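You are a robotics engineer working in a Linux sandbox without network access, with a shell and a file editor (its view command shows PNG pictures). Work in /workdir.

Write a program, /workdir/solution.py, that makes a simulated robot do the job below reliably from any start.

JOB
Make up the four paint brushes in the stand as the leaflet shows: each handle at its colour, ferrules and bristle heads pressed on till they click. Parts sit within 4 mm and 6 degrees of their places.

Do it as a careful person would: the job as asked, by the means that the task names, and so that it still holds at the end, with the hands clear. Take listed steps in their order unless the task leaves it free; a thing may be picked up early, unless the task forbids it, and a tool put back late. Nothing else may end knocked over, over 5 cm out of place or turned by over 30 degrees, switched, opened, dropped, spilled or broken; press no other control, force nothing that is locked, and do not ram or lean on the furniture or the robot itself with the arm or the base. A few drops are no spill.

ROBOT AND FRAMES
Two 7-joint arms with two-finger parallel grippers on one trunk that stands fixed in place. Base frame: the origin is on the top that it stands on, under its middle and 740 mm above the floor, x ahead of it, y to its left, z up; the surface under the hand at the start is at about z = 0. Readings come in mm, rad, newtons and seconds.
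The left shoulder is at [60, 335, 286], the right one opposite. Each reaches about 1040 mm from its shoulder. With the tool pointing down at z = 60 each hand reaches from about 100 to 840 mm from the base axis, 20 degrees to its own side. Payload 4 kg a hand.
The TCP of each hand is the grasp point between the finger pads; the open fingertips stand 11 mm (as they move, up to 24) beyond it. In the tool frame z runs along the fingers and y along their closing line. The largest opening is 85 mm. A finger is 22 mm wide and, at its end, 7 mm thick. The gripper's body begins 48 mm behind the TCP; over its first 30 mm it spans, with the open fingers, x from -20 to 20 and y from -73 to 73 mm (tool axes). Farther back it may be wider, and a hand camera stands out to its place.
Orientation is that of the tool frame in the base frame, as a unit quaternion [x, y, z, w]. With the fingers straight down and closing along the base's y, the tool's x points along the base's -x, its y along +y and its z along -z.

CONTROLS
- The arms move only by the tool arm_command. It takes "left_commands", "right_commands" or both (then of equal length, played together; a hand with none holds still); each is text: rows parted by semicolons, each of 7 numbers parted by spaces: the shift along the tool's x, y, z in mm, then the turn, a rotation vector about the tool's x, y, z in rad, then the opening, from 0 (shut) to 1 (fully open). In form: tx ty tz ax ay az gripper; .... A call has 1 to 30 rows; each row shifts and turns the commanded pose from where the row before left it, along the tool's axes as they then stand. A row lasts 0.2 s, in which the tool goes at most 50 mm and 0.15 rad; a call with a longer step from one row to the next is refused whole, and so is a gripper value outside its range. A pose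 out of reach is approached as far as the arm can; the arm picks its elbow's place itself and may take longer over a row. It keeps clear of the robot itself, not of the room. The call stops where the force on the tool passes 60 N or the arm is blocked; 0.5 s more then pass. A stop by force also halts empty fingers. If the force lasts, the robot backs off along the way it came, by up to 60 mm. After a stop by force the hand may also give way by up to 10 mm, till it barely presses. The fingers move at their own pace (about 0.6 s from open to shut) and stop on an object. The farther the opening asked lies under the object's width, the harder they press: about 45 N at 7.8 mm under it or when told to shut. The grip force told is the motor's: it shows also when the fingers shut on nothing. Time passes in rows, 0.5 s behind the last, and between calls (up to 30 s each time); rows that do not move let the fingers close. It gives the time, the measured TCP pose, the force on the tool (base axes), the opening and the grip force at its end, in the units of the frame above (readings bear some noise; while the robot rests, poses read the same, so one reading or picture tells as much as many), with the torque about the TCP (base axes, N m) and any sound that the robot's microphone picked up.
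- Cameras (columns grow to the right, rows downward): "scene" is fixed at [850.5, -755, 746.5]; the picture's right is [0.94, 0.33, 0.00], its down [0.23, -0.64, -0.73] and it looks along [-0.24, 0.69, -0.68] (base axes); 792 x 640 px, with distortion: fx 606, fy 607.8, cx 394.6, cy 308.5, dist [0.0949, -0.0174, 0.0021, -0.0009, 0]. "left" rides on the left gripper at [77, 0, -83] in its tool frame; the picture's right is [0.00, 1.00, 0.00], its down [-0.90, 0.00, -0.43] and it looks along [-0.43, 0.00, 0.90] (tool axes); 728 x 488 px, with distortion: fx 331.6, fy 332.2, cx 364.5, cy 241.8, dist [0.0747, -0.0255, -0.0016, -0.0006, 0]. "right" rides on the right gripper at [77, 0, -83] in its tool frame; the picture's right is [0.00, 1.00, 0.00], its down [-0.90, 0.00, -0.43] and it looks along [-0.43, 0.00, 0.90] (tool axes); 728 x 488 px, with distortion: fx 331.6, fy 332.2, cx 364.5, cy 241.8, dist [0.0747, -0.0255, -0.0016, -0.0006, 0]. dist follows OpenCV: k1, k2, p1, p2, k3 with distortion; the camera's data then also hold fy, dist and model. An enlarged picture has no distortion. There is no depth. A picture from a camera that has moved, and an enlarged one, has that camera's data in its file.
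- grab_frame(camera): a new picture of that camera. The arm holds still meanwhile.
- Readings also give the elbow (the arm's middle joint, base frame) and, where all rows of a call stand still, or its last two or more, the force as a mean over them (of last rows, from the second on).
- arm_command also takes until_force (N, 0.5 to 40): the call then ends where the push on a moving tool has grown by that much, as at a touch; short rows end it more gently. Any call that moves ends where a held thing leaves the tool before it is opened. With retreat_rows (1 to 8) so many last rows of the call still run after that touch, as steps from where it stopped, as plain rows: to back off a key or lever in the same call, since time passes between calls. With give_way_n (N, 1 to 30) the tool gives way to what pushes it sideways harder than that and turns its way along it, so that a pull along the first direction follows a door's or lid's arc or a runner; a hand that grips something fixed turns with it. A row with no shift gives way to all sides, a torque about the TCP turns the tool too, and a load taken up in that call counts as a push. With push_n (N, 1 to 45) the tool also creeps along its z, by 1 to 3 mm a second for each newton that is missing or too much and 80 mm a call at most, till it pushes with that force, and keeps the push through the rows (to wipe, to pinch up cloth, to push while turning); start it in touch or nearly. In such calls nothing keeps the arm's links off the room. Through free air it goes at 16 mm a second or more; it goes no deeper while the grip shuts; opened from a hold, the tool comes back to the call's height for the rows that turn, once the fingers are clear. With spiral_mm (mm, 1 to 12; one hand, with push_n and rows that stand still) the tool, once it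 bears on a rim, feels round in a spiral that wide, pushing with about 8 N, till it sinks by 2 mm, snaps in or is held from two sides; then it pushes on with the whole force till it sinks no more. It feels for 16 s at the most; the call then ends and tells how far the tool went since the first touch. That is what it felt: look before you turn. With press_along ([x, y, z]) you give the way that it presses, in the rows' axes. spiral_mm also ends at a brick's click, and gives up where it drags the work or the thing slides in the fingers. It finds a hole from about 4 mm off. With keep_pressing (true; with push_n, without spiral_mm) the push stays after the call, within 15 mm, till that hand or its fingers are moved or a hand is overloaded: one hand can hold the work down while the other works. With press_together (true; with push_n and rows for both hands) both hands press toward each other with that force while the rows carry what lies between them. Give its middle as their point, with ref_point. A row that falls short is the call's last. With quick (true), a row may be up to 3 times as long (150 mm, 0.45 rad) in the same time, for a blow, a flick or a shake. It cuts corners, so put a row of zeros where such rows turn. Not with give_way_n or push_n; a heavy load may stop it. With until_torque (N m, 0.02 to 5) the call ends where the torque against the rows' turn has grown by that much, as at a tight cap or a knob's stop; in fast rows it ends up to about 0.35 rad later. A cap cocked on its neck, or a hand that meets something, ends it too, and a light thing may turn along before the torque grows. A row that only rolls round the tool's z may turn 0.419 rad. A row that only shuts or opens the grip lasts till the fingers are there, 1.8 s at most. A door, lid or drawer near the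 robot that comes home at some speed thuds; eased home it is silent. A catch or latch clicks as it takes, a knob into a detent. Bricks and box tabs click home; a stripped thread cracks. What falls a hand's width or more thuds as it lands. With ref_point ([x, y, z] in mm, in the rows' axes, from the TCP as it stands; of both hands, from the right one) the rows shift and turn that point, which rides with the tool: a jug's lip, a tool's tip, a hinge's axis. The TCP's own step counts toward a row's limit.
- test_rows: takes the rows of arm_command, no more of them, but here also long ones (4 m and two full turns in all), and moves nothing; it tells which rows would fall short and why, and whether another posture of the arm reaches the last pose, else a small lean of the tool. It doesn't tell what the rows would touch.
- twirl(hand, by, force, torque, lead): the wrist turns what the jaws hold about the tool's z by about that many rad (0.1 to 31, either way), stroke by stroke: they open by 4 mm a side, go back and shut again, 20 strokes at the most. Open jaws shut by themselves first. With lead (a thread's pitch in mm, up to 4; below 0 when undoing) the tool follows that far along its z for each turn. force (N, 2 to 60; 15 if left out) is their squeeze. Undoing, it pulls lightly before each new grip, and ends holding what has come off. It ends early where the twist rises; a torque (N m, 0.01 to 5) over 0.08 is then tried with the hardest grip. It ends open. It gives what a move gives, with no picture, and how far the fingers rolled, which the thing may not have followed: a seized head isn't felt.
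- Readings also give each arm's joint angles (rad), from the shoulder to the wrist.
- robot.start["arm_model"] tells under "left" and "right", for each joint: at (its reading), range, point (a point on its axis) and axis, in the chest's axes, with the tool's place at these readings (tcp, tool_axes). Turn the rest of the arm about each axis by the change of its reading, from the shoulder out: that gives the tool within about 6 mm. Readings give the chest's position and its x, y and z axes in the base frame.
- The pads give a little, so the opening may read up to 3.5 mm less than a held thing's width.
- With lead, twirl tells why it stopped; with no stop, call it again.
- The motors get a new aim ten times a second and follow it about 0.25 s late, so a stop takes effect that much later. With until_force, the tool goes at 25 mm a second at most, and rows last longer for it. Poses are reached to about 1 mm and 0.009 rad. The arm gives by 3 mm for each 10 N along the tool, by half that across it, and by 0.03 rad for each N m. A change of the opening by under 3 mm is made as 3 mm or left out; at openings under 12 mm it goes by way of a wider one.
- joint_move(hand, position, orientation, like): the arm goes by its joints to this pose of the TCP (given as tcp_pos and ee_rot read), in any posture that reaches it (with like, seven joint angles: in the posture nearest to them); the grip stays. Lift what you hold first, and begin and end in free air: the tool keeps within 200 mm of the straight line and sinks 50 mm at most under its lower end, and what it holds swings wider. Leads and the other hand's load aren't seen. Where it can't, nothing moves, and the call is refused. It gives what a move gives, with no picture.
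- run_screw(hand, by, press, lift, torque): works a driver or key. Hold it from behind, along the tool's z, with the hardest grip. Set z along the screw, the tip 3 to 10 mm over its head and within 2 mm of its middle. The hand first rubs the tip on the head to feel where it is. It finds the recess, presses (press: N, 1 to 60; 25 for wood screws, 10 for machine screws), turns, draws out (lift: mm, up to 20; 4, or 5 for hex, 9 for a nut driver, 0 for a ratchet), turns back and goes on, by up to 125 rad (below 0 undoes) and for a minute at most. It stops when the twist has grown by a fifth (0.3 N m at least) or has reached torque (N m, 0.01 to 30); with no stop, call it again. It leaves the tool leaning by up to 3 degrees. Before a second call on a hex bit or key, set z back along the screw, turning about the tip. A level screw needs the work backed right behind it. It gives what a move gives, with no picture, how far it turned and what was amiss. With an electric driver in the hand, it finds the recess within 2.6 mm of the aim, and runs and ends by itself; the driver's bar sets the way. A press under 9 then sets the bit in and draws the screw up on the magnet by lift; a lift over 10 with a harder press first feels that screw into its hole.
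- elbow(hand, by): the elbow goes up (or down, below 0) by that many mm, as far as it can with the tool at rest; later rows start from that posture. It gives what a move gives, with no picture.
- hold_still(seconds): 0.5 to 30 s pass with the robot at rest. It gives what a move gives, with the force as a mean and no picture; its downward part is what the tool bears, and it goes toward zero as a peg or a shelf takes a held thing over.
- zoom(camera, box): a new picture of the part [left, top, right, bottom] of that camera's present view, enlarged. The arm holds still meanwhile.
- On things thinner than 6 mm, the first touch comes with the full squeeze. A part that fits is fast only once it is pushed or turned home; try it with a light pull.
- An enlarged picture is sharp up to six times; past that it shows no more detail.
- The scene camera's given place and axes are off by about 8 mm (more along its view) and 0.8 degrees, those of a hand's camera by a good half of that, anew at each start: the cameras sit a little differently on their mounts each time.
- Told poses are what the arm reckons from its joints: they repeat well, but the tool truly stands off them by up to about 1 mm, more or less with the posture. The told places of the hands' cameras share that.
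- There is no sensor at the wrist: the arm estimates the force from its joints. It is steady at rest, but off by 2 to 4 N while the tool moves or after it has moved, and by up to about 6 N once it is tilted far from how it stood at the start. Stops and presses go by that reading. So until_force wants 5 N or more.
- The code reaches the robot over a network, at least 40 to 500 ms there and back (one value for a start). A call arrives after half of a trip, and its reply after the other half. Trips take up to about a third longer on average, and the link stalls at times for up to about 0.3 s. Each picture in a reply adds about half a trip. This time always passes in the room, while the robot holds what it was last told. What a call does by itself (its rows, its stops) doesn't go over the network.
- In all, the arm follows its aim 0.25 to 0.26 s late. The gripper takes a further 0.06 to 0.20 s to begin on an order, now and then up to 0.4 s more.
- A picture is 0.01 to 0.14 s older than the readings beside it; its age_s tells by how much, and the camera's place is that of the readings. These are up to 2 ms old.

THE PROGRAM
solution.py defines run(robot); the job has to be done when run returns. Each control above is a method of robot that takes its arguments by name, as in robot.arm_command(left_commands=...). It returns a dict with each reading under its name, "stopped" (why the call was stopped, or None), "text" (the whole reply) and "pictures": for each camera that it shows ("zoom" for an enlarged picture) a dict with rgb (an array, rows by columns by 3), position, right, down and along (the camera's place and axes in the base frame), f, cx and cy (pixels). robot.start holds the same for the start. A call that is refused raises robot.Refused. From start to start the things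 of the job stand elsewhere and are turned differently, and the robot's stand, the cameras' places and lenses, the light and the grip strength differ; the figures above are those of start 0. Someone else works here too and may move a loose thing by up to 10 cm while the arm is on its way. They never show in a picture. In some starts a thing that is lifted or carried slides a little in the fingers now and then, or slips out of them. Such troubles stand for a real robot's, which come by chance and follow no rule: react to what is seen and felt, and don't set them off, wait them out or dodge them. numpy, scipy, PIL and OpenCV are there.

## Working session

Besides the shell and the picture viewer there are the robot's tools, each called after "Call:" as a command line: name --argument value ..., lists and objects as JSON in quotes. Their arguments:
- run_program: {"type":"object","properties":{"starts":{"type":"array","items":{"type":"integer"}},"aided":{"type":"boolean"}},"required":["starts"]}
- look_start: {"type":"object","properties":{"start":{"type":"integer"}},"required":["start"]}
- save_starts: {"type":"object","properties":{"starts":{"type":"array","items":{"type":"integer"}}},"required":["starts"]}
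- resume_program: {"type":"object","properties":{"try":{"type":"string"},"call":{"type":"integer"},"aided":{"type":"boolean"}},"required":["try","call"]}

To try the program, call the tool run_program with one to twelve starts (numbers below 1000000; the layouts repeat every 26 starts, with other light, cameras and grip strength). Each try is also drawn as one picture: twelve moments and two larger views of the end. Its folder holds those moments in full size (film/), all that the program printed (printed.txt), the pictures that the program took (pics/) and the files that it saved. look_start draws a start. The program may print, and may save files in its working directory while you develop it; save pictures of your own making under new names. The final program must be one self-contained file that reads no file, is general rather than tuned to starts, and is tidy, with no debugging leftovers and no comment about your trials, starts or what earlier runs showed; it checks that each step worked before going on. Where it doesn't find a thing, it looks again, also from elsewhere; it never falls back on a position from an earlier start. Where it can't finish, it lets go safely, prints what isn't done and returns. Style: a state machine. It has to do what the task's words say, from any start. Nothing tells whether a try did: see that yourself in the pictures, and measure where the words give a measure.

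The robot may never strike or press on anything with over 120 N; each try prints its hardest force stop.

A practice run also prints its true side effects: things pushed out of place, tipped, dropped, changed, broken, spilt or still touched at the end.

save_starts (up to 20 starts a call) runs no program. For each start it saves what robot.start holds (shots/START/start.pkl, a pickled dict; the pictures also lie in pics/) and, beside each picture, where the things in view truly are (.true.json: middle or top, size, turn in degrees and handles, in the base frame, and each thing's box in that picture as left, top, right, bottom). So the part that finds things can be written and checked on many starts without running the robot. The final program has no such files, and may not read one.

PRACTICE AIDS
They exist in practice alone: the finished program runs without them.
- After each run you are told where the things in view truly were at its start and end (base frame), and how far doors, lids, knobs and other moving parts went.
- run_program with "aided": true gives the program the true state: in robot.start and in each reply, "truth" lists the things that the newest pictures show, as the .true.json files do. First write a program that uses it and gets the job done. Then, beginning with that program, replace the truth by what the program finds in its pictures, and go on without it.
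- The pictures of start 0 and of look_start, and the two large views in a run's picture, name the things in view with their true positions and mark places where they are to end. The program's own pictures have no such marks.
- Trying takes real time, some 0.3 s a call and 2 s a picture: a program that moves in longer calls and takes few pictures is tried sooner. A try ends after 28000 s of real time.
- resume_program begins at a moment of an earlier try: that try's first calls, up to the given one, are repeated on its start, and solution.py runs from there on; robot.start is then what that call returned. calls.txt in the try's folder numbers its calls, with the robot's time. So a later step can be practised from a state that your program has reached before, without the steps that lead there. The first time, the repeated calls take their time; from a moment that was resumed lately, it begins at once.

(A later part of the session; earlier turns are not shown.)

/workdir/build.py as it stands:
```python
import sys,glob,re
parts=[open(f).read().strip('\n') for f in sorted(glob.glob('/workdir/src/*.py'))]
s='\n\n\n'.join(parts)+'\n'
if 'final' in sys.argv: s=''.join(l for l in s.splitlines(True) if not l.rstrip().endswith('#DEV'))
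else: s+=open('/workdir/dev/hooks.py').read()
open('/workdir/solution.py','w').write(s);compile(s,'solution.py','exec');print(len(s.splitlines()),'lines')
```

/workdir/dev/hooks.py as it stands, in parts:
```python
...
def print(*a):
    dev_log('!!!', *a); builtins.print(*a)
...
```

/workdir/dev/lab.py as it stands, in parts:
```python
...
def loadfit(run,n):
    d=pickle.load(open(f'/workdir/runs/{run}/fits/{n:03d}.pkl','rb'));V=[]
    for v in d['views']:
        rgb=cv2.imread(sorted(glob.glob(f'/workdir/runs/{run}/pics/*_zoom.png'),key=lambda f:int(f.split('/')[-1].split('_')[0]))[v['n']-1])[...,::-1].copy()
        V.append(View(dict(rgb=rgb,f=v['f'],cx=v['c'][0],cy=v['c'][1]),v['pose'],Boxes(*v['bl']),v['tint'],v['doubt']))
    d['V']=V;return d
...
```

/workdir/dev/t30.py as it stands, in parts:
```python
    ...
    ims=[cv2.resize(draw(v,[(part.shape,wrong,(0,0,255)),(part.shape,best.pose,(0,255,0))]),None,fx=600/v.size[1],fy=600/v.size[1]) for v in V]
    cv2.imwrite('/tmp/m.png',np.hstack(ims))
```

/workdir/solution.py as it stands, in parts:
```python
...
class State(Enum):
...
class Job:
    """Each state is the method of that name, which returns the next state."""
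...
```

Call:
run_program --starts '[66,67,68,69,70,71,72,73,74,75,76,77]'

```text
start 66: the program ran to its end; ended at 956 s after 574 calls; force stops 0; side effects: none; picture: runs/033_start66/film.png
truly, at the start (base frame, mm): blue brush handle middle [217.0, -181.0, 17.0], turned 45.0 degrees; orange brush handle middle [291.0, -107.0, 17.0], turned 45.0 degrees; yellow brush handle middle [652.0, 253.0, 17.0], turned 45.0 degrees; red brush handle middle [715.0, 317.0, 17.0], turned 45.0 degrees; double tin ferrule middle [317.0, -343.0, 18.0], turned -43.0 degrees; twin bristle head middle [585.0, 8.0, 44.0], turned 53.0 degrees; twin bristle head middle [658.0, -11.0, 15.0], turned -41.0 degrees; wide tin ferrule middle [407.0, -221.0, 18.0], turned 12.0 degrees; wide bristle head middle [713.0, 101.0, 44.0], turned 45.0 degrees; medium tin ferrule middle [449.0, -103.0, 18.0], turned -142.0 degrees; medium bristle head middle [774.0, 162.0, 44.0], turned 45.0 degrees; narrow tin ferrule middle [561.0, -50.0, 18.0], turned 84.0 degrees; narrow bristle head middle [822.0, 210.0, 44.0], turned 45.0 degrees; brush leaflet middle [340.0, 287.0, 133.0], turned 42.0 degrees; brush stand middle [472.0, 72.0, 40.0], turned 45.0 degrees; brush job board middle [508.0, 37.0, 9.0], turned 45.0 degrees
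truly, at the end (base frame, mm): blue brush handle middle [384.0, -16.0, 102.0], turned -135.0 degrees; orange brush handle middle [455.0, 54.0, 102.0], turned -135.0 degrees; yellow brush handle middle [515.0, 115.0, 102.0], turned -135.0 degrees; red brush handle middle [563.0, 162.0, 102.0], turned -135.0 degrees; double tin ferrule middle [384.0, -16.0, 185.0], turned 45.0 degrees; twin bristle head middle [397.0, -3.0, 218.0], turned 45.0 degrees; twin bristle head middle [370.0, -30.0, 217.0], turned 45.0 degrees; wide tin ferrule middle [455.0, 54.0, 185.0], turned -135.0 degrees; wide bristle head middle [455.0, 54.0, 218.0], turned 45.0 degrees; medium tin ferrule middle [515.0, 115.0, 185.0], turned 45.0 degrees; medium bristle head middle [515.0, 115.0, 218.0], turned 45.0 degrees; narrow tin ferrule middle [563.0, 162.0, 185.0], turned 45.0 degrees; narrow bristle head middle [563.0, 163.0, 218.0], turned 45.0 degrees; brush leaflet middle [340.0, 287.0, 133.0], turned 42.0 degrees; brush stand middle [472.0, 72.0, 40.0], turned 45.0 degrees
All four brushes are made up.

start 67: the program ran to its end; ended at 881 s after 540 calls; force stops 0; side effects: none; picture: runs/033_start67/film.png
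truly, at the start (base frame, mm): blue brush handle middle [217.0, -181.0, 17.0], turned 45.0 degrees; orange brush handle middle [291.0, -107.0, 17.0], turned 45.0 degrees; yellow brush handle middle [652.0, 253.0, 17.0], turned 45.0 degrees; red brush handle middle [715.0, 317.0, 17.0], turned 45.0 degrees; double tin ferrule middle [347.0, -313.0, 18.0], turned 9.0 degrees; twin bristle head middle [610.0, -3.0, 44.0], turned 45.0 degrees; twin bristle head middle [667.0, -23.0, 15.0], turned 112.0 degrees; wide tin ferrule middle [421.0, -182.0, 18.0], turned 22.0 degrees; wide bristle head middle [713.0, 101.0, 44.0], turned 45.0 degrees; medium tin ferrule middle [499.0, -147.0, 18.0], turned -100.0 degrees; medium bristle head middle [774.0, 162.0, 44.0], turned 45.0 degrees; narrow tin ferrule middle [510.0, -67.0, 18.0], turned -36.0 degrees; narrow bristle head middle [822.0, 209.0, 44.0], turned 45.0 degrees; brush leaflet middle [367.0, 337.0, 133.0], turned 41.0 degrees; brush stand middle [472.0, 72.0, 40.0], turned 45.0 degrees; brush job board middle [508.0, 37.0, 9.0], turned 45.0 degrees
truly, at the end (base frame, mm): blue brush handle middle [384.0, -16.0, 102.0], turned -135.0 degrees; orange brush handle middle [454.0, 54.0, 102.0], turned -135.0 degrees; yellow brush handle middle [514.0, 114.0, 102.0], turned -135.0 degrees; red brush handle middle [563.0, 163.0, 102.0], turned -135.0 degrees; double tin ferrule middle [384.0, -16.0, 185.0], turned -135.0 degrees; twin bristle head middle [397.0, -3.0, 218.0], turned 45.0 degrees; twin bristle head middle [370.0, -30.0, 218.0], turned 45.0 degrees; wide tin ferrule middle [454.0, 54.0, 185.0], turned 45.0 degrees; wide bristle head middle [454.0, 54.0, 218.0], turned 45.0 degrees; medium tin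 ferrule middle [515.0, 115.0, 185.0], turned 45.0 degrees; medium bristle head middle [515.0, 114.0, 218.0], turned 45.0 degrees; narrow tin ferrule middle [563.0, 163.0, 185.0], turned 45.0 degrees; narrow bristle head middle [563.0, 163.0, 218.0], turned 45.0 degrees; brush leaflet middle [367.0, 337.0, 133.0], turned 41.0 degrees; brush stand middle [473.0, 72.0, 40.0], turned 45.0 degrees
All four brushes are made up.

start 68: the program ran to its end; ended at 976 s after 548 calls; force stops 0; side effects: none; picture: runs/033_start68/film.png
truly, at the start (base frame, mm): blue brush handle middle [712.0, -243.0, 17.0], turned 135.0 degrees; orange brush handle middle [637.0, -169.0, 17.0], turned 135.0 degrees; yellow brush handle middle [277.0, 192.0, 17.0], turned 135.0 degrees; red brush handle middle [213.0, 256.0, 17.0], turned 135.0 degrees; double tin ferrule middle [819.0, -192.0, 18.0], turned 141.0 degrees; twin bristle head middle [533.0, 150.0, 44.0], turned 135.0 degrees; twin bristle head middle [570.0, 210.0, 14.0], turned -149.0 degrees; wide tin ferrule middle [741.0, -58.0, 26.0], turned 135.0 degrees; wide bristle head middle [429.0, 254.0, 44.0], turned 135.0 degrees; medium tin ferrule middle [697.0, 33.0, 18.0], turned 15.0 degrees; medium bristle head middle [368.0, 315.0, 44.0], turned 135.0 degrees; narrow tin ferrule middle [666.0, 97.0, 18.0], turned 180.0 degrees; narrow bristle head middle [321.0, 362.0, 44.0], turned 135.0 degrees; brush leaflet middle [280.0, -153.0, 133.0], turned 136.0 degrees; brush stand middle [458.0, 13.0, 40.0], turned 135.0 degrees; brush job board middle [494.0, 48.0, 9.0], turned 135.0 degrees
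truly, at the end (base frame, mm): blue brush handle middle [546.0, -76.0, 102.0], turned -45.0 degrees; orange brush handle middle [476.0, -5.0, 102.0], turned -45.0 degrees; yellow brush handle middle [415.0, 55.0, 102.0], turned -45.0 degrees; red brush handle middle [367.0, 103.0, 102.0], turned -45.0 degrees; double tin ferrule middle [546.0, -76.0, 185.0], turned 135.0 degrees; twin bristle head middle [533.0, -62.0, 218.0], turned 135.0 degrees; twin bristle head middle [560.0, -90.0, 217.0], turned 135.0 degrees; wide tin ferrule middle [476.0, -5.0, 185.0], turned 135.0 degrees; wide bristle head middle [476.0, -5.0, 218.0], turned -45.0 degrees; medium tin ferrule middle [415.0, 55.0, 185.0], turned 135.0 degrees; medium bristle head middle [415.0, 55.0, 218.0], turned 135.0 degrees; narrow tin ferrule middle [367.0, 103.0, 185.0], turned 136.0 degrees; narrow bristle head middle [367.0, 103.0, 218.0], turned 135.0 degrees; brush leaflet middle [280.0, -153.0, 133.0], turned 136.0 degrees
PICK: the yellow handle slipped out of the right hand
All four brushes are made up.

start 69: the program ran to its end; ended at 1601 s after 850 calls; force stops 0; side effects: none; picture: runs/033_start69/film.png
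truly, at the start (base frame, mm): blue brush handle middle [482.0, -375.0, 17.0], turned 90.0 degrees; orange brush handle middle [482.0, -270.0, 17.0], turned 90.0 degrees; yellow brush handle middle [482.0, 240.0, 17.0], turned 90.0 degrees; red brush handle middle [482.0, 330.0, 17.0], turned 90.0 degrees; double tin ferrule middle [693.0, -439.0, 18.0], turned 158.0 degrees; twin bristle head middle [687.0, 12.0, 15.0], turned 27.0 degrees; twin bristle head middle [706.0, 97.0, 13.0], turned 77.0 degrees; wide tin ferrule middle [633.0, -265.0, 26.0], turned 90.0 degrees; wide bristle head middle [633.0, 176.0, 44.0], turned 90.0 degrees; medium tin ferrule middle [694.0, -215.0, 18.0], turned 141.0 degrees; medium bristle head middle [633.0, 262.0, 44.0], turned 90.0 degrees; narrow tin ferrule middle [562.0, -154.0, 18.0], turned 87.0 degrees; narrow bristle head middle [633.0, 329.0, 44.0], turned 90.0 degrees; brush stand middle [483.0, -15.0, 40.0], turned 90.0 degrees; brush job board middle [533.0, -15.0, 9.0], turned 90.0 degrees; brush leaflet middle [226.0, 23.0, 133.0], turned 89.0 degrees
truly, at the end (base frame, mm): blue brush handle middle [500.0, -130.0, 102.0], turned -104.0 degrees; orange brush handle middle [523.0, -33.0, 102.0], turned -104.0 degrees; yellow brush handle middle [544.0, 50.0, 102.0], turned -104.0 degrees; red brush handle middle [559.0, 116.0, 102.0], turned -104.0 degrees; double tin ferrule middle [500.0, -130.0, 185.0], turned 76.0 degrees; twin bristle head middle [504.0, -110.0, 218.0], turned 77.0 degrees; twin bristle head middle [495.0, -148.0, 218.0], turned 76.0 degrees; wide tin ferrule middle [523.0, -33.0, 185.0], turned 76.0 degrees; wide bristle head middle [523.0, -33.0, 218.0], turned 77.0 degrees; medium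 tin ferrule middle [543.0, 50.0, 185.0], turned 76.0 degrees; medium bristle head middle [544.0, 50.0, 218.0], turned -104.0 degrees; narrow tin ferrule middle [559.0, 116.0, 185.0], turned 76.0 degrees; narrow bristle head middle [527.0, 23.0, 82.0], turned -51.0 degrees; brush leaflet middle [226.0, 23.0, 133.0], turned 89.0 degrees
PICK: the blue handle slipped out of the right hand
INSERT: the narrow head slipped out of the left hand
VERIFY: the medium head is not at its place
Not home: narrow head

start 70: the program ran to its end; ended at 1100 s after 558 calls; force stops 0; side effects: none; picture: runs/033_start70/film.png
truly, at the start (base frame, mm): blue brush handle middle [482.0, -375.0, 17.0], turned 90.0 degrees; orange brush handle middle [482.0, -270.0, 17.0], turned 90.0 degrees; yellow brush handle middle [481.0, 240.0, 17.0], turned 90.0 degrees; red brush handle middle [481.0, 330.0, 17.0], turned 90.0 degrees; double tin ferrule middle [604.0, -370.0, 18.0], turned -70.0 degrees; twin bristle head middle [681.0, 76.0, 15.0], turned 30.0 degrees; twin bristle head middle [685.0, 137.0, 15.0], turned -93.0 degrees; wide tin ferrule middle [615.0, -243.0, 18.0], turned -33.0 degrees; wide bristle head middle [633.0, 176.0, 44.0], turned 90.0 degrees; medium tin ferrule middle [588.0, -189.0, 18.0], turned -163.0 degrees; medium bristle head middle [633.0, 262.0, 44.0], turned 90.0 degrees; narrow tin ferrule middle [640.0, -128.0, 18.0], turned 78.0 degrees; narrow bristle head middle [633.0, 330.0, 44.0], turned 90.0 degrees; brush stand middle [483.0, -15.0, 40.0], turned 90.0 degrees; brush leaflet middle [191.0, -23.0, 133.0], turned 90.0 degrees; brush job board middle [533.0, -15.0, 9.0], turned 90.0 degrees
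truly, at the end (base frame, mm): blue brush handle middle [483.0, -140.0, 102.0], turned -90.0 degrees; orange brush handle middle [483.0, -40.0, 102.0], turned -90.0 degrees; yellow brush handle middle [483.0, 45.0, 102.0], turned -90.0 degrees; red brush handle middle [483.0, 113.0, 102.0], turned -90.0 degrees; double tin ferrule middle [483.0, -140.0, 185.0], turned 90.0 degrees; twin bristle head middle [483.0, -159.0, 218.0], turned 90.0 degrees; twin bristle head middle [483.0, -120.0, 218.0], turned 90.0 degrees; wide tin ferrule middle [483.0, -40.0, 185.0], turned 90.0 degrees; wide bristle head middle [483.0, -40.0, 218.0], turned 90.0 degrees; medium tin ferrule middle [483.0, 45.0, 185.0], turned 90.0 degrees; medium bristle head middle [483.0, 45.0, 218.0], turned 90.0 degrees; narrow tin ferrule middle [483.0, 113.0, 185.0], turned 90.0 degrees; narrow bristle head middle [483.0, 113.0, 218.0], turned 90.0 degrees
PICK: the blue handle slipped out of the right hand
All four brushes are made up.

start 71: the program ran to its end; ended at 969 s after 576 calls; force stops 0; side effects: none; picture: runs/033_start71/film.png
truly, at the start (base frame, mm): blue brush handle middle [712.0, -243.0, 17.0], turned 135.0 degrees; orange brush handle middle [637.0, -169.0, 17.0], turned 135.0 degrees; yellow brush handle middle [277.0, 192.0, 17.0], turned 135.0 degrees; red brush handle middle [213.0, 256.0, 17.0], turned 135.0 degrees; double tin ferrule middle [855.0, -186.0, 18.0], turned -22.0 degrees; twin bristle head middle [526.0, 189.0, 44.0], turned -45.0 degrees; twin bristle head middle [515.0, 240.0, 15.0], turned 50.0 degrees; wide tin ferrule middle [757.0, -64.0, 18.0], turned 79.0 degrees; wide bristle head middle [429.0, 254.0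, 44.0], turned 135.0 degrees; medium tin ferrule middle [664.0, -28.0, 18.0], turned 56.0 degrees; medium bristle head middle [368.0, 315.0, 44.0], turned 135.0 degrees; narrow tin ferrule middle [655.0, 40.0, 18.0], turned -91.0 degrees; narrow bristle head middle [321.0, 362.0, 44.0], turned 135.0 degrees; brush leaflet middle [274.0, -167.0, 133.0], turned 133.0 degrees; brush stand middle [458.0, 13.0, 40.0], turned 135.0 degrees; brush job board middle [494.0, 48.0, 9.0], turned 135.0 degrees
truly, at the end (base frame, mm): blue brush handle middle [546.0, -76.0, 102.0], turned -45.0 degrees; orange brush handle middle [476.0, -5.0, 102.0], turned -45.0 degrees; yellow brush handle middle [416.0, 55.0, 102.0], turned -45.0 degrees; red brush handle middle [367.0, 103.0, 102.0], turned -45.0 degrees; double tin ferrule middle [546.0, -76.0, 185.0], turned 135.0 degrees; twin bristle head middle [533.0, -62.0, 218.0], turned -45.0 degrees; twin bristle head middle [560.0, -90.0, 218.0], turned 135.0 degrees; wide tin ferrule middle [476.0, -5.0, 185.0], turned 135.0 degrees; wide bristle head middle [476.0, -5.0, 218.0], turned -45.0 degrees; medium tin ferrule middle [416.0, 55.0, 185.0], turned 135.0 degrees; medium bristle head middle [416.0, 55.0, 218.0], turned 135.0 degrees; narrow tin ferrule middle [367.0, 103.0, 185.0], turned 135.0 degrees; narrow bristle head middle [367.0, 103.0, 218.0], turned 135.0 degrees; brush leaflet middle [274.0, -167.0, 133.0], turned 133.0 degrees
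PICK: the right hand shut to 0 mm on the red handle, not 27
All four brushes are made up.

start 72: the program ran to its end; ended at 1063 s after 612 calls; force stops 0; side effects: none; picture: runs/033_start72/film.png
truly, at the start (base frame, mm): blue brush handle middle [217.0, -181.0, 17.0], turned 45.0 degrees; orange brush handle middle [291.0, -107.0, 17.0], turned 45.0 degrees; yellow brush handle middle [652.0, 253.0, 17.0], turned 45.0 degrees; red brush handle middle [715.0, 317.0, 17.0], turned 45.0 degrees; double tin ferrule middle [293.0, -335.0, 18.0], turned 161.0 degrees; twin bristle head middle [646.0, -31.0, 15.0], turned 127.0 degrees; twin bristle head middle [730.0, 48.0, 15.0], turned 111.0 degrees; wide tin ferrule middle [425.0, -227.0, 18.0], turned -74.0 degrees; wide bristle head middle [713.0, 101.0, 44.0], turned 45.0 degrees; medium tin ferrule middle [469.0, -144.0, 26.0], turned 45.0 degrees; medium bristle head middle [774.0, 162.0, 44.0], turned 45.0 degrees; narrow tin ferrule middle [559.0, -67.0, 18.0], turned 86.0 degrees; narrow bristle head middle [822.0, 209.0, 44.0], turned 45.0 degrees; brush stand middle [472.0, 72.0, 40.0], turned 45.0 degrees; brush leaflet middle [235.0, 170.0, 133.0], turned 46.0 degrees; brush job board middle [508.0, 37.0, 9.0], turned 45.0 degrees
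truly, at the end (base frame, mm): blue brush handle middle [384.0, -16.0, 102.0], turned -135.0 degrees; orange brush handle middle [455.0, 54.0, 102.0], turned -135.0 degrees; yellow brush handle middle [515.0, 114.0, 102.0], turned -135.0 degrees; red brush handle middle [563.0, 162.0, 102.0], turned -135.0 degrees; double tin ferrule middle [384.0, -16.0, 185.0], turned 45.0 degrees; twin bristle head middle [398.0, -3.0, 218.0], turned 45.0 degrees; twin bristle head middle [370.0, -30.0, 218.0], turned 45.0 degrees; wide tin ferrule middle [455.0, 54.0, 185.0], turned 45.0 degrees; wide bristle head middle [455.0, 54.0, 218.0], turned 45.0 degrees; medium tin ferrule middle [515.0, 114.0, 185.0], turned 45.0 degrees; medium bristle head middle [515.0, 114.0, 218.0], turned 44.0 degrees; narrow tin ferrule middle [563.0, 162.0, 185.0], turned 45.0 degrees; narrow bristle head middle [563.0, 162.0, 218.0], turned 45.0 degrees; brush leaflet middle [235.0, 170.0, 133.0], turned 46.0 degrees; brush stand middle [473.0, 72.0, 40.0], turned 45.0 degrees
HAND_OVER: the blue handle slipped out of the left hand
HAND_OVER: the double ferrule slipped out of the left hand
INSERT: the wide head came down on the rim
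All four brushes are made up.

start 73: the program ran to its end; ended at 1123 s after 545 calls; force stops 0; side effects: none; picture: runs/033_start73/film.png
truly, at the start (base frame, mm): blue brush handle middle [482.0, -375.0, 17.0], turned 90.0 degrees; orange brush handle middle [482.0, -270.0, 17.0], turned 90.0 degrees; yellow brush handle middle [481.0, 240.0, 17.0], turned 90.0 degrees; red brush handle middle [481.0, 330.0, 17.0], turned 90.0 degrees; double tin ferrule middle [620.0, -436.0, 18.0], turned -95.0 degrees; twin bristle head middle [703.0, 67.0, 13.0], turned 3.0 degrees; twin bristle head middle [690.0, 140.0, 15.0], turned 174.0 degrees; wide tin ferrule middle [647.0, -252.0, 18.0], turned 140.0 degrees; wide bristle head middle [633.0, 176.0, 44.0], turned 90.0 degrees; medium tin ferrule middle [611.0, -150.0, 18.0], turned 85.0 degrees; medium bristle head middle [633.0, 262.0, 44.0], turned 90.0 degrees; narrow tin ferrule middle [649.0, -53.0, 18.0], turned -126.0 degrees; narrow bristle head middle [633.0, 330.0, 44.0], turned 90.0 degrees; brush leaflet middle [213.0, -3.0, 133.0], turned 87.0 degrees; brush stand middle [483.0, -15.0, 40.0], turned 90.0 degrees; brush job board middle [533.0, -15.0, 9.0], turned 90.0 degrees
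truly, at the end (base frame, mm): blue brush handle middle [483.0, -140.0, 102.0], turned -90.0 degrees; orange brush handle middle [483.0, -40.0, 102.0], turned -90.0 degrees; yellow brush handle middle [483.0, 45.0, 102.0], turned -90.0 degrees; red brush handle middle [483.0, 113.0, 102.0], turned -90.0 degrees; double tin ferrule middle [483.0, -140.0, 185.0], turned 90.0 degrees; twin bristle head middle [483.0, -159.0, 219.0], turned -90.0 degrees; twin bristle head middle [483.0, -121.0, 218.0], turned 90.0 degrees; wide tin ferrule middle [483.0, -40.0, 185.0], turned 90.0 degrees; wide bristle head middle [483.0, -39.0, 218.0], turned 90.0 degrees; medium tin ferrule middle [483.0, 45.0, 185.0], turned 90.0 degrees; medium bristle head middle [483.0, 45.0, 218.0], turned 90.0 degrees; narrow tin ferrule middle [483.0, 113.0, 185.0], turned 90.0 degrees; narrow bristle head middle [483.0, 113.0, 218.0], turned -90.0 degrees; brush leaflet middle [213.0, -3.0, 133.0], turned 87.0 degrees
All four brushes are made up.

start 74: the program ran to its end; ended at 1095 s after 648 calls; force stops 0; side effects: none; picture: runs/033_start74/film.png
truly, at the start (base frame, mm): blue brush handle middle [482.0, -375.0, 17.0], turned 90.0 degrees; orange brush handle middle [482.0, -270.0, 17.0], turned 90.0 degrees; yellow brush handle middle [481.0, 240.0, 17.0], turned 90.0 degrees; red brush handle middle [481.0, 330.0, 17.0], turned 90.0 degrees; double tin ferrule middle [622.0, -394.0, 18.0], turned -17.0 degrees; twin bristle head middle [693.0, 72.0, 15.0], turned 125.0 degrees; twin bristle head middle [710.0, 143.0, 13.0], turned -109.0 degrees; wide tin ferrule middle [616.0, -264.0, 18.0], turned 12.0 degrees; wide bristle head middle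 [633.0, 176.0, 44.0], turned 90.0 degrees; medium tin ferrule middle [667.0, -208.0, 18.0], turned -2.0 degrees; medium bristle head middle [633.0, 262.0, 44.0], turned 90.0 degrees; narrow tin ferrule middle [595.0, -135.0, 18.0], turned 168.0 degrees; narrow bristle head middle [633.0, 330.0, 44.0], turned 90.0 degrees; brush stand middle [483.0, -15.0, 40.0], turned 90.0 degrees; brush job board middle [533.0, -15.0, 9.0], turned 90.0 degrees; brush leaflet middle [225.0, 31.0, 133.0], turned 87.0 degrees
truly, at the end (base frame, mm): blue brush handle middle [483.0, -140.0, 102.0], turned -90.0 degrees; orange brush handle middle [483.0, -40.0, 102.0], turned -90.0 degrees; yellow brush handle middle [483.0, 45.0, 102.0], turned -90.0 degrees; red brush handle middle [483.0, 114.0, 102.0], turned -90.0 degrees; double tin ferrule middle [483.0, -140.0, 185.0], turned 90.0 degrees; twin bristle head middle [483.0, -120.0, 218.0], turned 89.0 degrees; twin bristle head middle [483.0, -159.0, 218.0], turned 90.0 degrees; wide tin ferrule middle [483.0, -40.0, 185.0], turned 90.0 degrees; wide bristle head middle [483.0, -40.0, 218.0], turned 90.0 degrees; medium tin ferrule middle [483.0, 45.0, 185.0], turned 90.0 degrees; medium bristle head middle [483.0, 45.0, 218.0], turned 90.0 degrees; narrow tin ferrule middle [483.0, 114.0, 185.0], turned 90.0 degrees; narrow bristle head middle [483.0, 113.0, 218.0], turned 90.0 degrees; brush leaflet middle [225.0, 31.0, 133.0], turned 87.0 degrees
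ALIGN: the wide head slipped out of the left hand
ALIGN: the first twin head slipped out of the right hand
ALIGN: the first twin head slipped out of the left hand
All four brushes are made up.

start 75: the program ran to its end; ended at 1078 s after 548 calls; force stops 0; side effects: none; picture: runs/033_start75/film.png
truly, at the start (base frame, mm): blue brush handle middle [482.0, -375.0, 17.0], turned 90.0 degrees; orange brush handle middle [482.0, -270.0, 17.0], turned 90.0 degrees; yellow brush handle middle [481.0, 240.0, 17.0], turned 90.0 degrees; red brush handle middle [481.0, 330.0, 17.0], turned 90.0 degrees; double tin ferrule middle [682.0, -366.0, 18.0], turned -142.0 degrees; twin bristle head middle [693.0, 35.0, 15.0], turned -81.0 degrees; twin bristle head middle [676.0, 94.0, 15.0], turned -6.0 degrees; wide tin ferrule middle [619.0, -272.0, 18.0], turned 155.0 degrees; wide bristle head middle [633.0, 176.0, 44.0], turned 90.0 degrees; medium tin ferrule middle [672.0, -189.0, 18.0], turned -134.0 degrees; medium bristle head middle [633.0, 262.0, 44.0], turned 90.0 degrees; narrow tin ferrule middle [623.0, -39.0, 18.0], turned 176.0 degrees; narrow bristle head middle [633.0, 330.0, 44.0], turned 90.0 degrees; brush leaflet middle [218.0, -9.0, 133.0], turned 89.0 degrees; brush stand middle [483.0, -15.0, 40.0], turned 90.0 degrees; brush job board middle [533.0, -15.0, 9.0], turned 90.0 degrees
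truly, at the end (base frame, mm): blue brush handle middle [483.0, -140.0, 102.0], turned -90.0 degrees; orange brush handle middle [483.0, -40.0, 102.0], turned -90.0 degrees; yellow brush handle middle [483.0, 45.0, 102.0], turned -90.0 degrees; red brush handle middle [483.0, 114.0, 102.0], turned -90.0 degrees; double tin ferrule middle [483.0, -140.0, 185.0], turned 90.0 degrees; twin bristle head middle [483.0, -121.0, 218.0], turned 90.0 degrees; twin bristle head middle [483.0, -160.0, 218.0], turned -90.0 degrees; wide tin ferrule middle [483.0, -40.0, 185.0], turned 90.0 degrees; wide bristle head middle [483.0, -40.0, 218.0], turned 90.0 degrees; medium tin ferrule middle [483.0, 45.0, 185.0], turned 90.0 degrees; medium bristle head middle [483.0, 45.0, 218.0], turned -90.0 degrees; narrow tin ferrule middle [483.0, 114.0, 185.0], turned 90.0 degrees; narrow bristle head middle [483.0, 114.0, 218.0], turned -90.0 degrees; brush leaflet middle [218.0, -9.0, 133.0], turned 89.0 degrees
All four brushes are made up.

start 76: the program ran to its end; ended at 981 s after 604 calls; force stops 0; side effects: none; picture: runs/033_start76/film.png
truly, at the start (base frame, mm): blue brush handle middle [482.0, -375.0, 17.0], turned 90.0 degrees; orange brush handle middle [482.0, -270.0, 17.0], turned 90.0 degrees; yellow brush handle middle [481.0, 240.0, 17.0], turned 90.0 degrees; red brush handle middle [481.0, 330.0, 17.0], turned 90.0 degrees; double tin ferrule middle [663.0, -381.0, 18.0], turned 71.0 degrees; twin bristle head middle [676.0, 73.0, 15.0], turned 4.0 degrees; twin bristle head middle [572.0, 116.0, 15.0], turned -52.0 degrees; wide tin ferrule middle [631.0, -293.0, 18.0], turned -86.0 degrees; wide bristle head middle [633.0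, 176.0, 44.0], turned 90.0 degrees; medium tin ferrule middle [645.0, -197.0, 18.0], turned 89.0 degrees; medium bristle head middle [633.0, 262.0, 44.0], turned 90.0 degrees; narrow tin ferrule middle [673.0, -131.0, 18.0], turned -53.0 degrees; narrow bristle head middle [633.0, 330.0, 44.0], turned 90.0 degrees; brush stand middle [483.0, -15.0, 40.0], turned 90.0 degrees; brush leaflet middle [201.0, 38.0, 133.0], turned 88.0 degrees; brush job board middle [533.0, -15.0, 9.0], turned 90.0 degrees
truly, at the end (base frame, mm): blue brush handle middle [483.0, -140.0, 102.0], turned 90.0 degrees; orange brush handle middle [483.0, -40.0, 102.0], turned -90.0 degrees; yellow brush handle middle [483.0, 45.0, 102.0], turned -90.0 degrees; red brush handle middle [483.0, 113.0, 102.0], turned -90.0 degrees; double tin ferrule middle [483.0, -140.0, 185.0], turned 90.0 degrees; twin bristle head middle [483.0, -159.0, 218.0], turned -91.0 degrees; twin bristle head middle [483.0, -120.0, 218.0], turned 90.0 degrees; wide tin ferrule middle [483.0, -40.0, 185.0], turned 90.0 degrees; wide bristle head middle [483.0, -40.0, 218.0], turned 90.0 degrees; medium tin ferrule middle [483.0, 45.0, 185.0], turned 90.0 degrees; medium bristle head middle [483.0, 45.0, 218.0], turned 90.0 degrees; narrow tin ferrule middle [483.0, 113.0, 185.0], turned 90.0 degrees; narrow bristle head middle [483.0, 113.0, 218.0], turned 90.0 degrees; brush leaflet middle [201.0, 38.0, 133.0], turned 88.0 degrees
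HAND_OVER: the orange handle slipped out of the right hand
PICK: the yellow handle slipped out of the left hand
HAND_OVER: the blue handle slipped out of the right hand
All four brushes are made up.

start 77: the program ran to its end; ended at 1085 s after 558 calls; force stops 0; side effects: none; picture: runs/033_start77/film.png
truly, at the start (base frame, mm): blue brush handle middle [676.0, -278.0, 17.0], turned 135.0 degrees; orange brush handle middle [602.0, -204.0, 17.0], turned 135.0 degrees; yellow brush handle middle [241.0, 157.0, 17.0], turned 135.0 degrees; red brush handle middle [178.0, 220.0, 17.0], turned 135.0 degrees; double tin ferrule middle [867.0, -202.0, 16.0], turned -33.0 degrees; twin bristle head middle [509.0, 165.0, 15.0], turned -140.0 degrees; twin bristle head middle [425.0, 137.0, 15.0], turned 44.0 degrees; wide tin ferrule middle [717.0, -66.0, 18.0], turned -37.0 degrees; wide bristle head middle [394.0, 218.0, 44.0], turned 135.0 degrees; medium tin ferrule middle [639.0, -26.0, 26.0], turned 135.0 degrees; medium bristle head middle [333.0, 279.0, 44.0], turned 135.0 degrees; narrow tin ferrule middle [585.0, -56.0, 18.0], turned 163.0 degrees; narrow bristle head middle [285.0, 327.0, 44.0], turned 135.0 degrees; brush leaflet middle [251.0, -215.0, 133.0], turned 136.0 degrees; brush stand middle [423.0, -23.0, 40.0], turned 135.0 degrees; brush job board middle [458.0, 13.0, 9.0], turned 135.0 degrees
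truly, at the end (base frame, mm): blue brush handle middle [511.0, -111.0, 102.0], turned -45.0 degrees; orange brush handle middle [440.0, -40.0, 102.0], turned -46.0 degrees; yellow brush handle middle [380.0, 20.0, 102.0], turned -45.0 degrees; red brush handle middle [332.0, 68.0, 102.0], turned -46.0 degrees; double tin ferrule middle [511.0, -111.0, 185.0], turned 135.0 degrees; twin bristle head middle [498.0, -98.0, 219.0], turned 135.0 degrees; twin bristle head middle [525.0, -125.0, 217.0], turned 135.0 degrees; wide tin ferrule middle [440.0, -40.0, 185.0], turned 135.0 degrees; wide bristle head middle [440.0, -40.0, 218.0], turned 135.0 degrees; medium tin ferrule middle [380.0, 20.0, 185.0], turned 135.0 degrees; medium bristle head middle [380.0, 20.0, 219.0], turned 135.0 degrees; narrow tin ferrule middle [332.0, 68.0, 185.0], turned 135.0 degrees; narrow bristle head middle [332.0, 68.0, 218.0], turned 135.0 degrees; brush leaflet middle [251.0, -215.0, 133.0], turned 136.0 degrees
All four brushes are made up.
```

View /workdir/runs/033_start69/film.png

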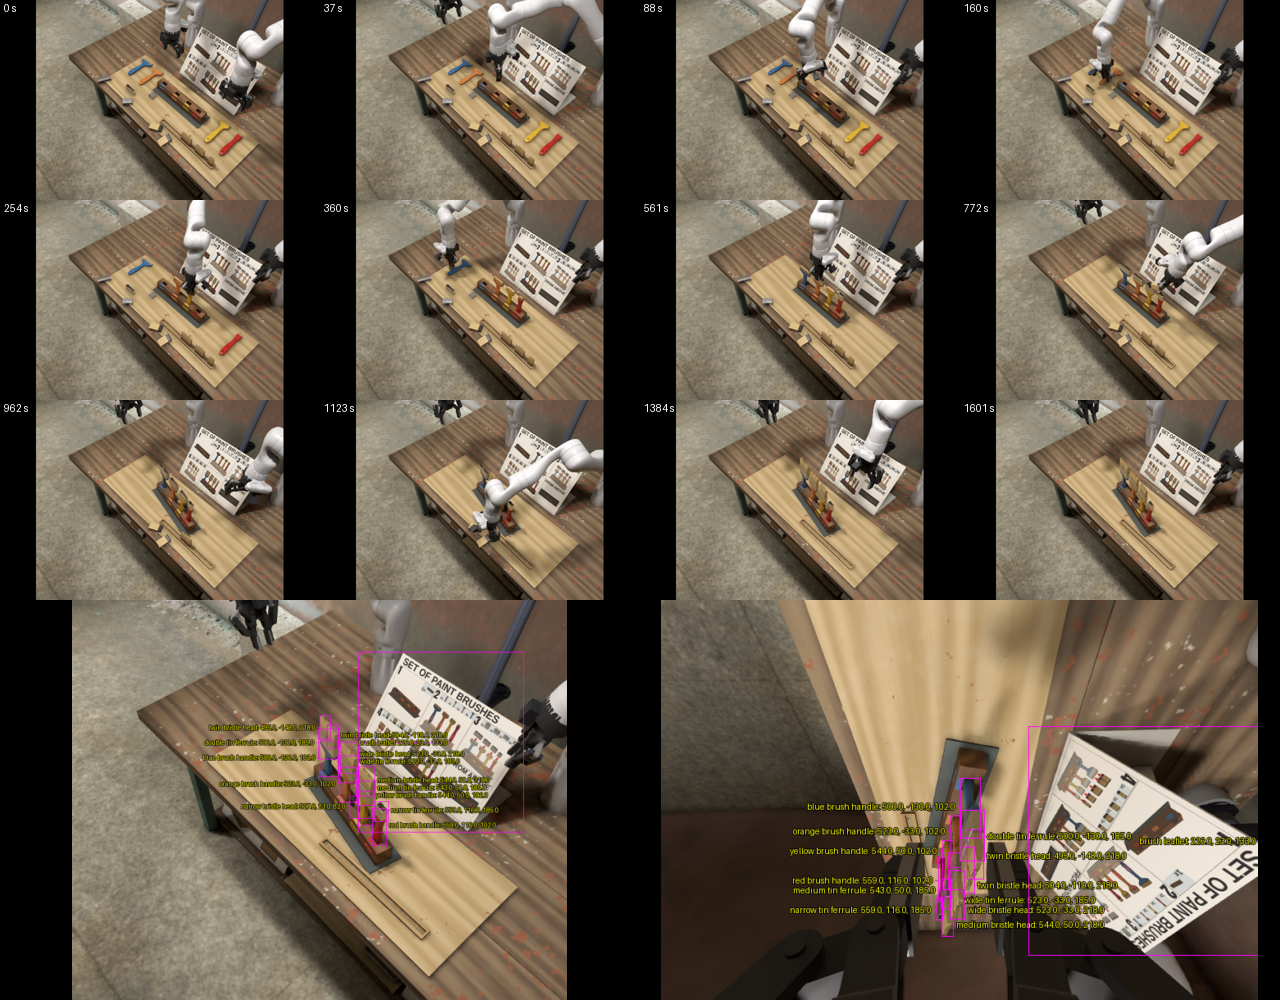

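```bash
cd /workdir && grep -n hold_still runs/033_start69/calls.txt; cat > dev/around.py <<'E'
import sys,cv2,json,glob,numpy as np
run,a,b=sys.argv[1],int(sys.argv[2]),int(sys.argv[3])
calls=[l.split() for l in open(f'runs/{run}/calls.txt') if l[0].isdigit()]
zs=[c for c in calls if c[3]=='zoom'];fs=sorted(glob.glob(f'runs/{run}/pics/*_zoom.png'),key=lambda f:int(f.split('/')[-1].split('_')[0]))
print(' | '.join(' '.join((c[0],c[1],c[3][:4])) for c in calls if a<=int(c[0])<=b))
ims=[]
for c,f in zip(zs,fs):
    if a<=int(c[0])<=b:
        im=cv2.imread(f);im=cv2.resize(im,(400,int(400*im.shape[0]/im.shape[1])));k=np.zeros((324,400,3),np.uint8);k[:len(im)]=im[:324]
        cv2.putText(k,f'{c[0]} {c[1]}s '+f.split('/')[-1][:-9],(5,20),0,0.6,(0,255,255),2);ims.append(k)
while len(ims)%4: ims.append(0*k)
cv2.imwrite('/tmp/m.png',np.vstack([np.hstack(ims[i:i+4]) for i in range(0,len(ims),4)]))
E
```

```text
177:177 338.2 s hold_still
178:178 339.4 s hold_still
410:410 776.6 s hold_still
411:411 777.8 s hold_still
452:452 852.1 s hold_still
```

```bash
cd /workdir && python dev/around.py 033_start69 400 456
```

```text
400 765.0 arm_ | 401 766.1 arm_ | 402 766.2 zoom | 403 766.5 zoom | 404 767.0 zoom | 405 768.8 arm_ | 406 770.1 arm_ | 407 771.2 arm_ | 408 772.3 arm_ | 409 774.9 arm_ | 410 776.6 hold | 411 777.8 hold | 412 778.9 arm_ | 413 780.6 arm_ | 414 780.8 zoom | 415 781.1 zoom | 416 794.4 arm_ | 417 795.4 arm_ | 418 795.7 zoom | 419 796.0 zoom | 420 797.6 arm_ | 421 800.7 arm_ | 422 801.8 arm_ | 423 803.3 arm_ | 424 808.9 arm_ | 425 811.2 arm_ | 426 812.3 arm_ | 427 813.4 arm_ | 428 813.6 zoom | 429 813.9 zoom | 430 814.2 zoom | 431 816.0 arm_ | 432 817.3 arm_ | 433 818.6 arm_ | 434 819.7 arm_ | 435 822.3 arm_ | 436 824.4 arm_ | 437 826.5 arm_ | 438 828.6 arm_ | 439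 830.7 arm_ | 440 832.8 arm_ | 441 834.8 arm_ | 442 836.1 arm_ | 443 838.5 arm_ | 444 840.5 arm_ | 445 840.7 zoom | 446 841.0 zoom | 447 844.9 arm_ | 448 849.8 arm_ | 449 850.0 zoom | 450 850.3 zoom | 451 850.6 zoom | 452 852.1 hold | 453 852.3 zoom | 454 852.5 zoom | 455 859.3 zoom | 456 859.6 zoom
```

View /tmp/m.png

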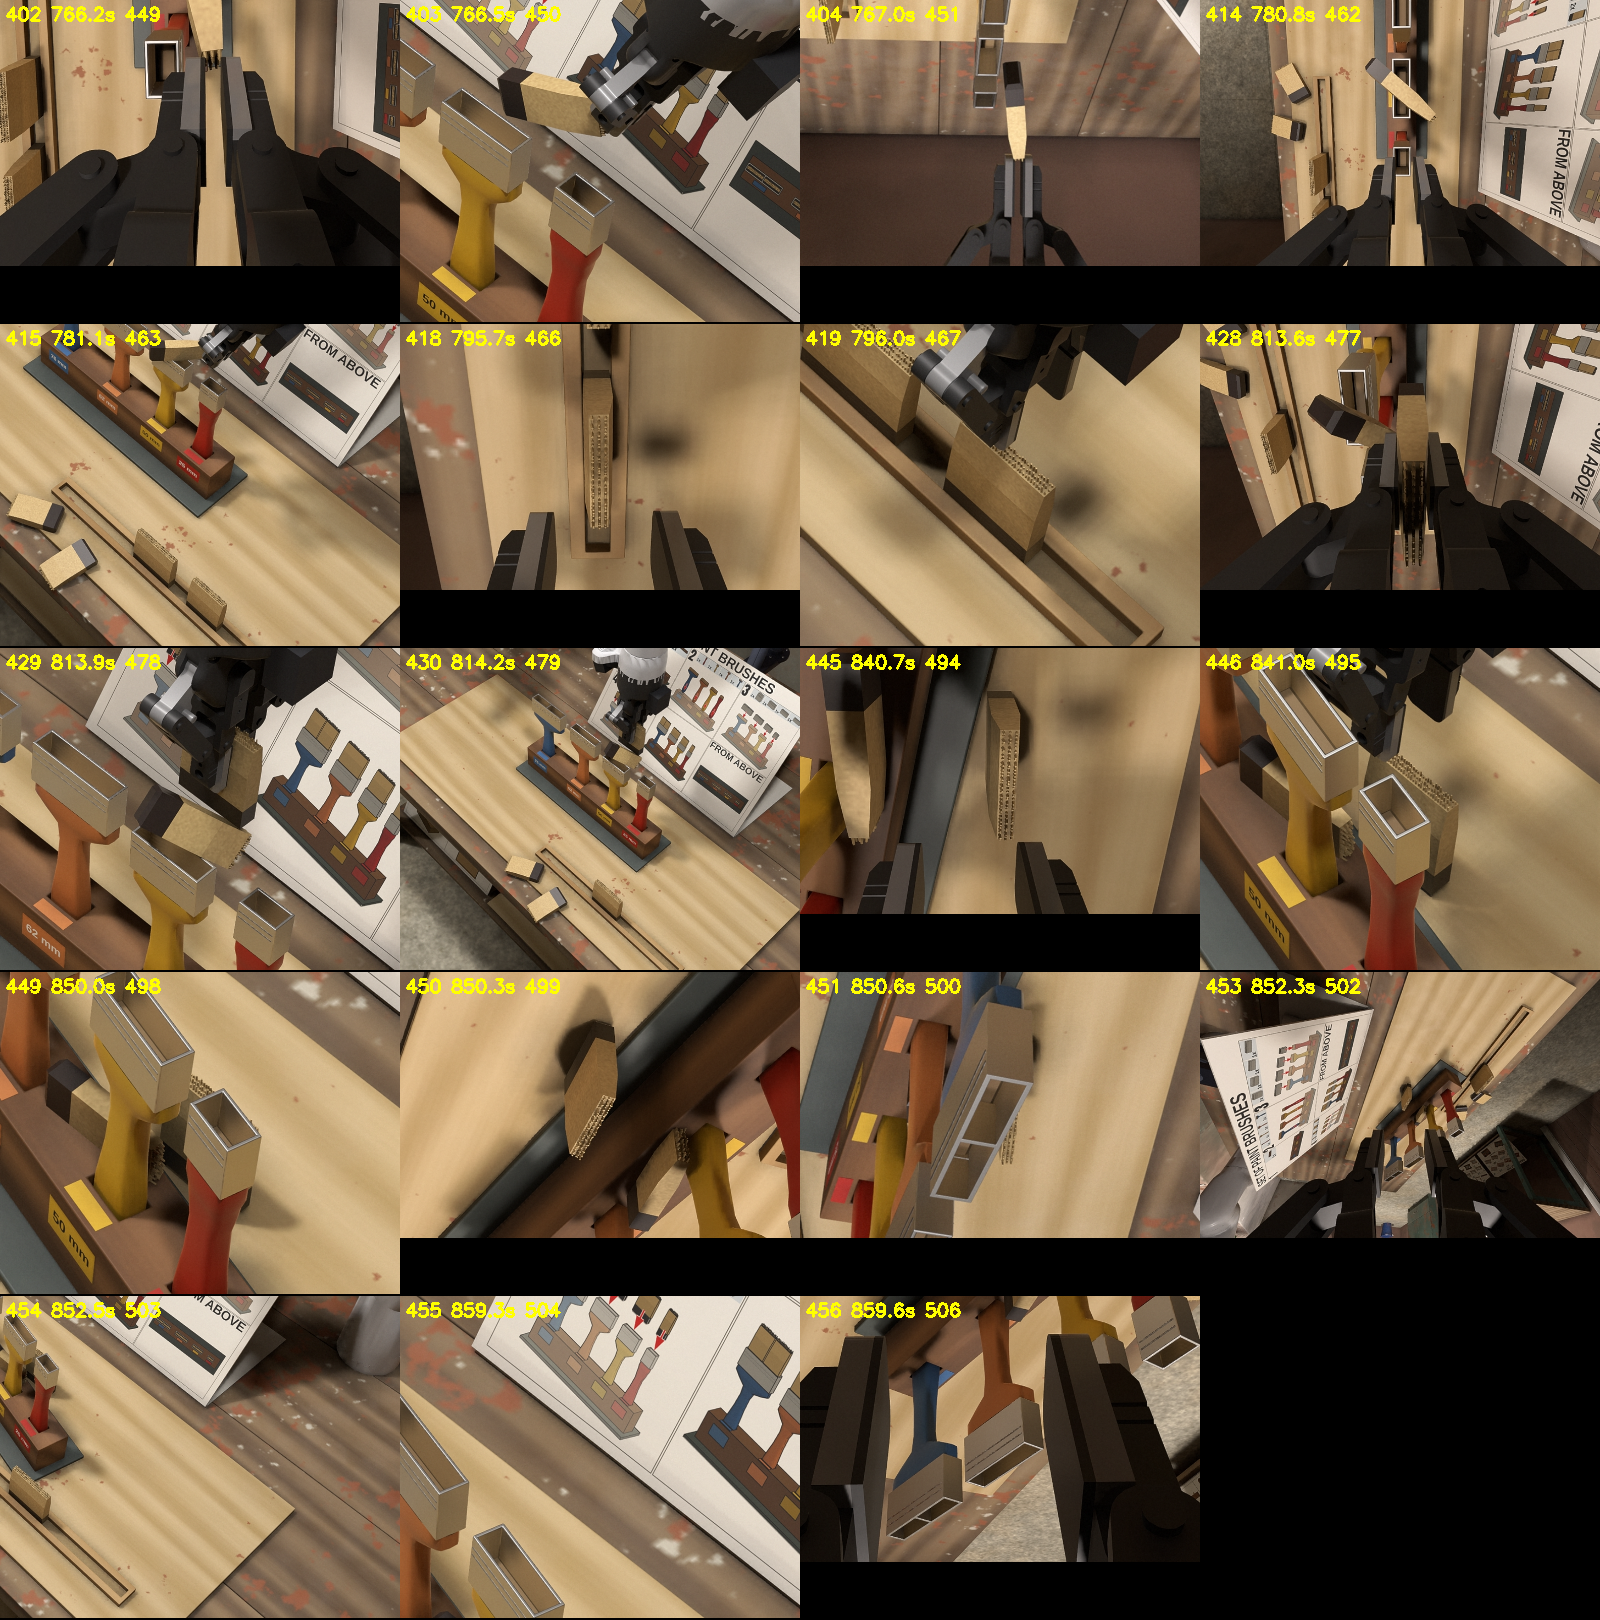

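```bash
cd /workdir && cp -r src src_v33 && python build.py && cat >> solution.py <<'E'
def _quit(self): return State.DONE
Job.pick=_quit
E
```

```text
2486 lines
```

Call:
run_program --starts '[69]' --aided true

```text
start 69: the program ran to its end; ended at 147 s after 65 calls; force stops 0; side effects: none; picture: runs/034_start69/film.png
truly, at the start (base frame, mm): blue brush handle middle [482.0, -375.0, 17.0], turned 90.0 degrees; orange brush handle middle [482.0, -270.0, 17.0], turned 90.0 degrees; yellow brush handle middle [482.0, 240.0, 17.0], turned 90.0 degrees; red brush handle middle [482.0, 330.0, 17.0], turned 90.0 degrees; double tin ferrule middle [693.0, -439.0, 18.0], turned 158.0 degrees; twin bristle head middle [687.0, 12.0, 15.0], turned 27.0 degrees; twin bristle head middle [706.0, 97.0, 13.0], turned 77.0 degrees; wide tin ferrule middle [633.0, -265.0, 26.0], turned 90.0 degrees; wide bristle head middle [633.0, 176.0, 44.0], turned 90.0 degrees; medium tin ferrule middle [694.0, -215.0, 18.0], turned 141.0 degrees; medium bristle head middle [633.0, 262.0, 44.0], turned 90.0 degrees; narrow tin ferrule middle [562.0, -154.0, 18.0], turned 87.0 degrees; narrow bristle head middle [633.0, 329.0, 44.0], turned 90.0 degrees; brush stand middle [483.0, -15.0, 40.0], turned 90.0 degrees; brush job board middle [533.0, -15.0, 9.0], turned 90.0 degrees; brush leaflet middle [226.0, 23.0, 133.0], turned 89.0 degrees
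truly, at the end (base frame, mm): blue brush handle middle [482.0, -375.0, 17.0], turned 90.0 degrees; orange brush handle middle [482.0, -270.0, 17.0], turned 90.0 degrees; yellow brush handle middle [482.0, 240.0, 17.0], turned 90.0 degrees; red brush handle middle [482.0, 330.0, 17.0], turned 90.0 degrees; double tin ferrule middle [693.0, -439.0, 18.0], turned 158.0 degrees; twin bristle head middle [687.0, 12.0, 15.0], turned 27.0 degrees; twin bristle head middle [706.0, 97.0, 13.0], turned 77.0 degrees; wide tin ferrule middle [633.0, -265.0, 26.0], turned 90.0 degrees; wide bristle head middle [633.0, 176.0, 44.0], turned 90.0 degrees; medium tin ferrule middle [694.0, -215.0, 18.0], turned 141.0 degrees; medium bristle head middle [633.0, 262.0, 44.0], turned 90.0 degrees; narrow tin ferrule middle [562.0, -154.0, 18.0], turned 87.0 degrees; narrow bristle head middle [633.0, 329.0, 44.0], turned 90.0 degrees; brush stand middle [483.0, -15.0, 40.0], turned 90.0 degrees; brush job board middle [533.0, -15.0, 9.0], turned 90.0 degrees; brush leaflet middle [226.0, 23.0, 133.0], turned 89.0 degrees
```

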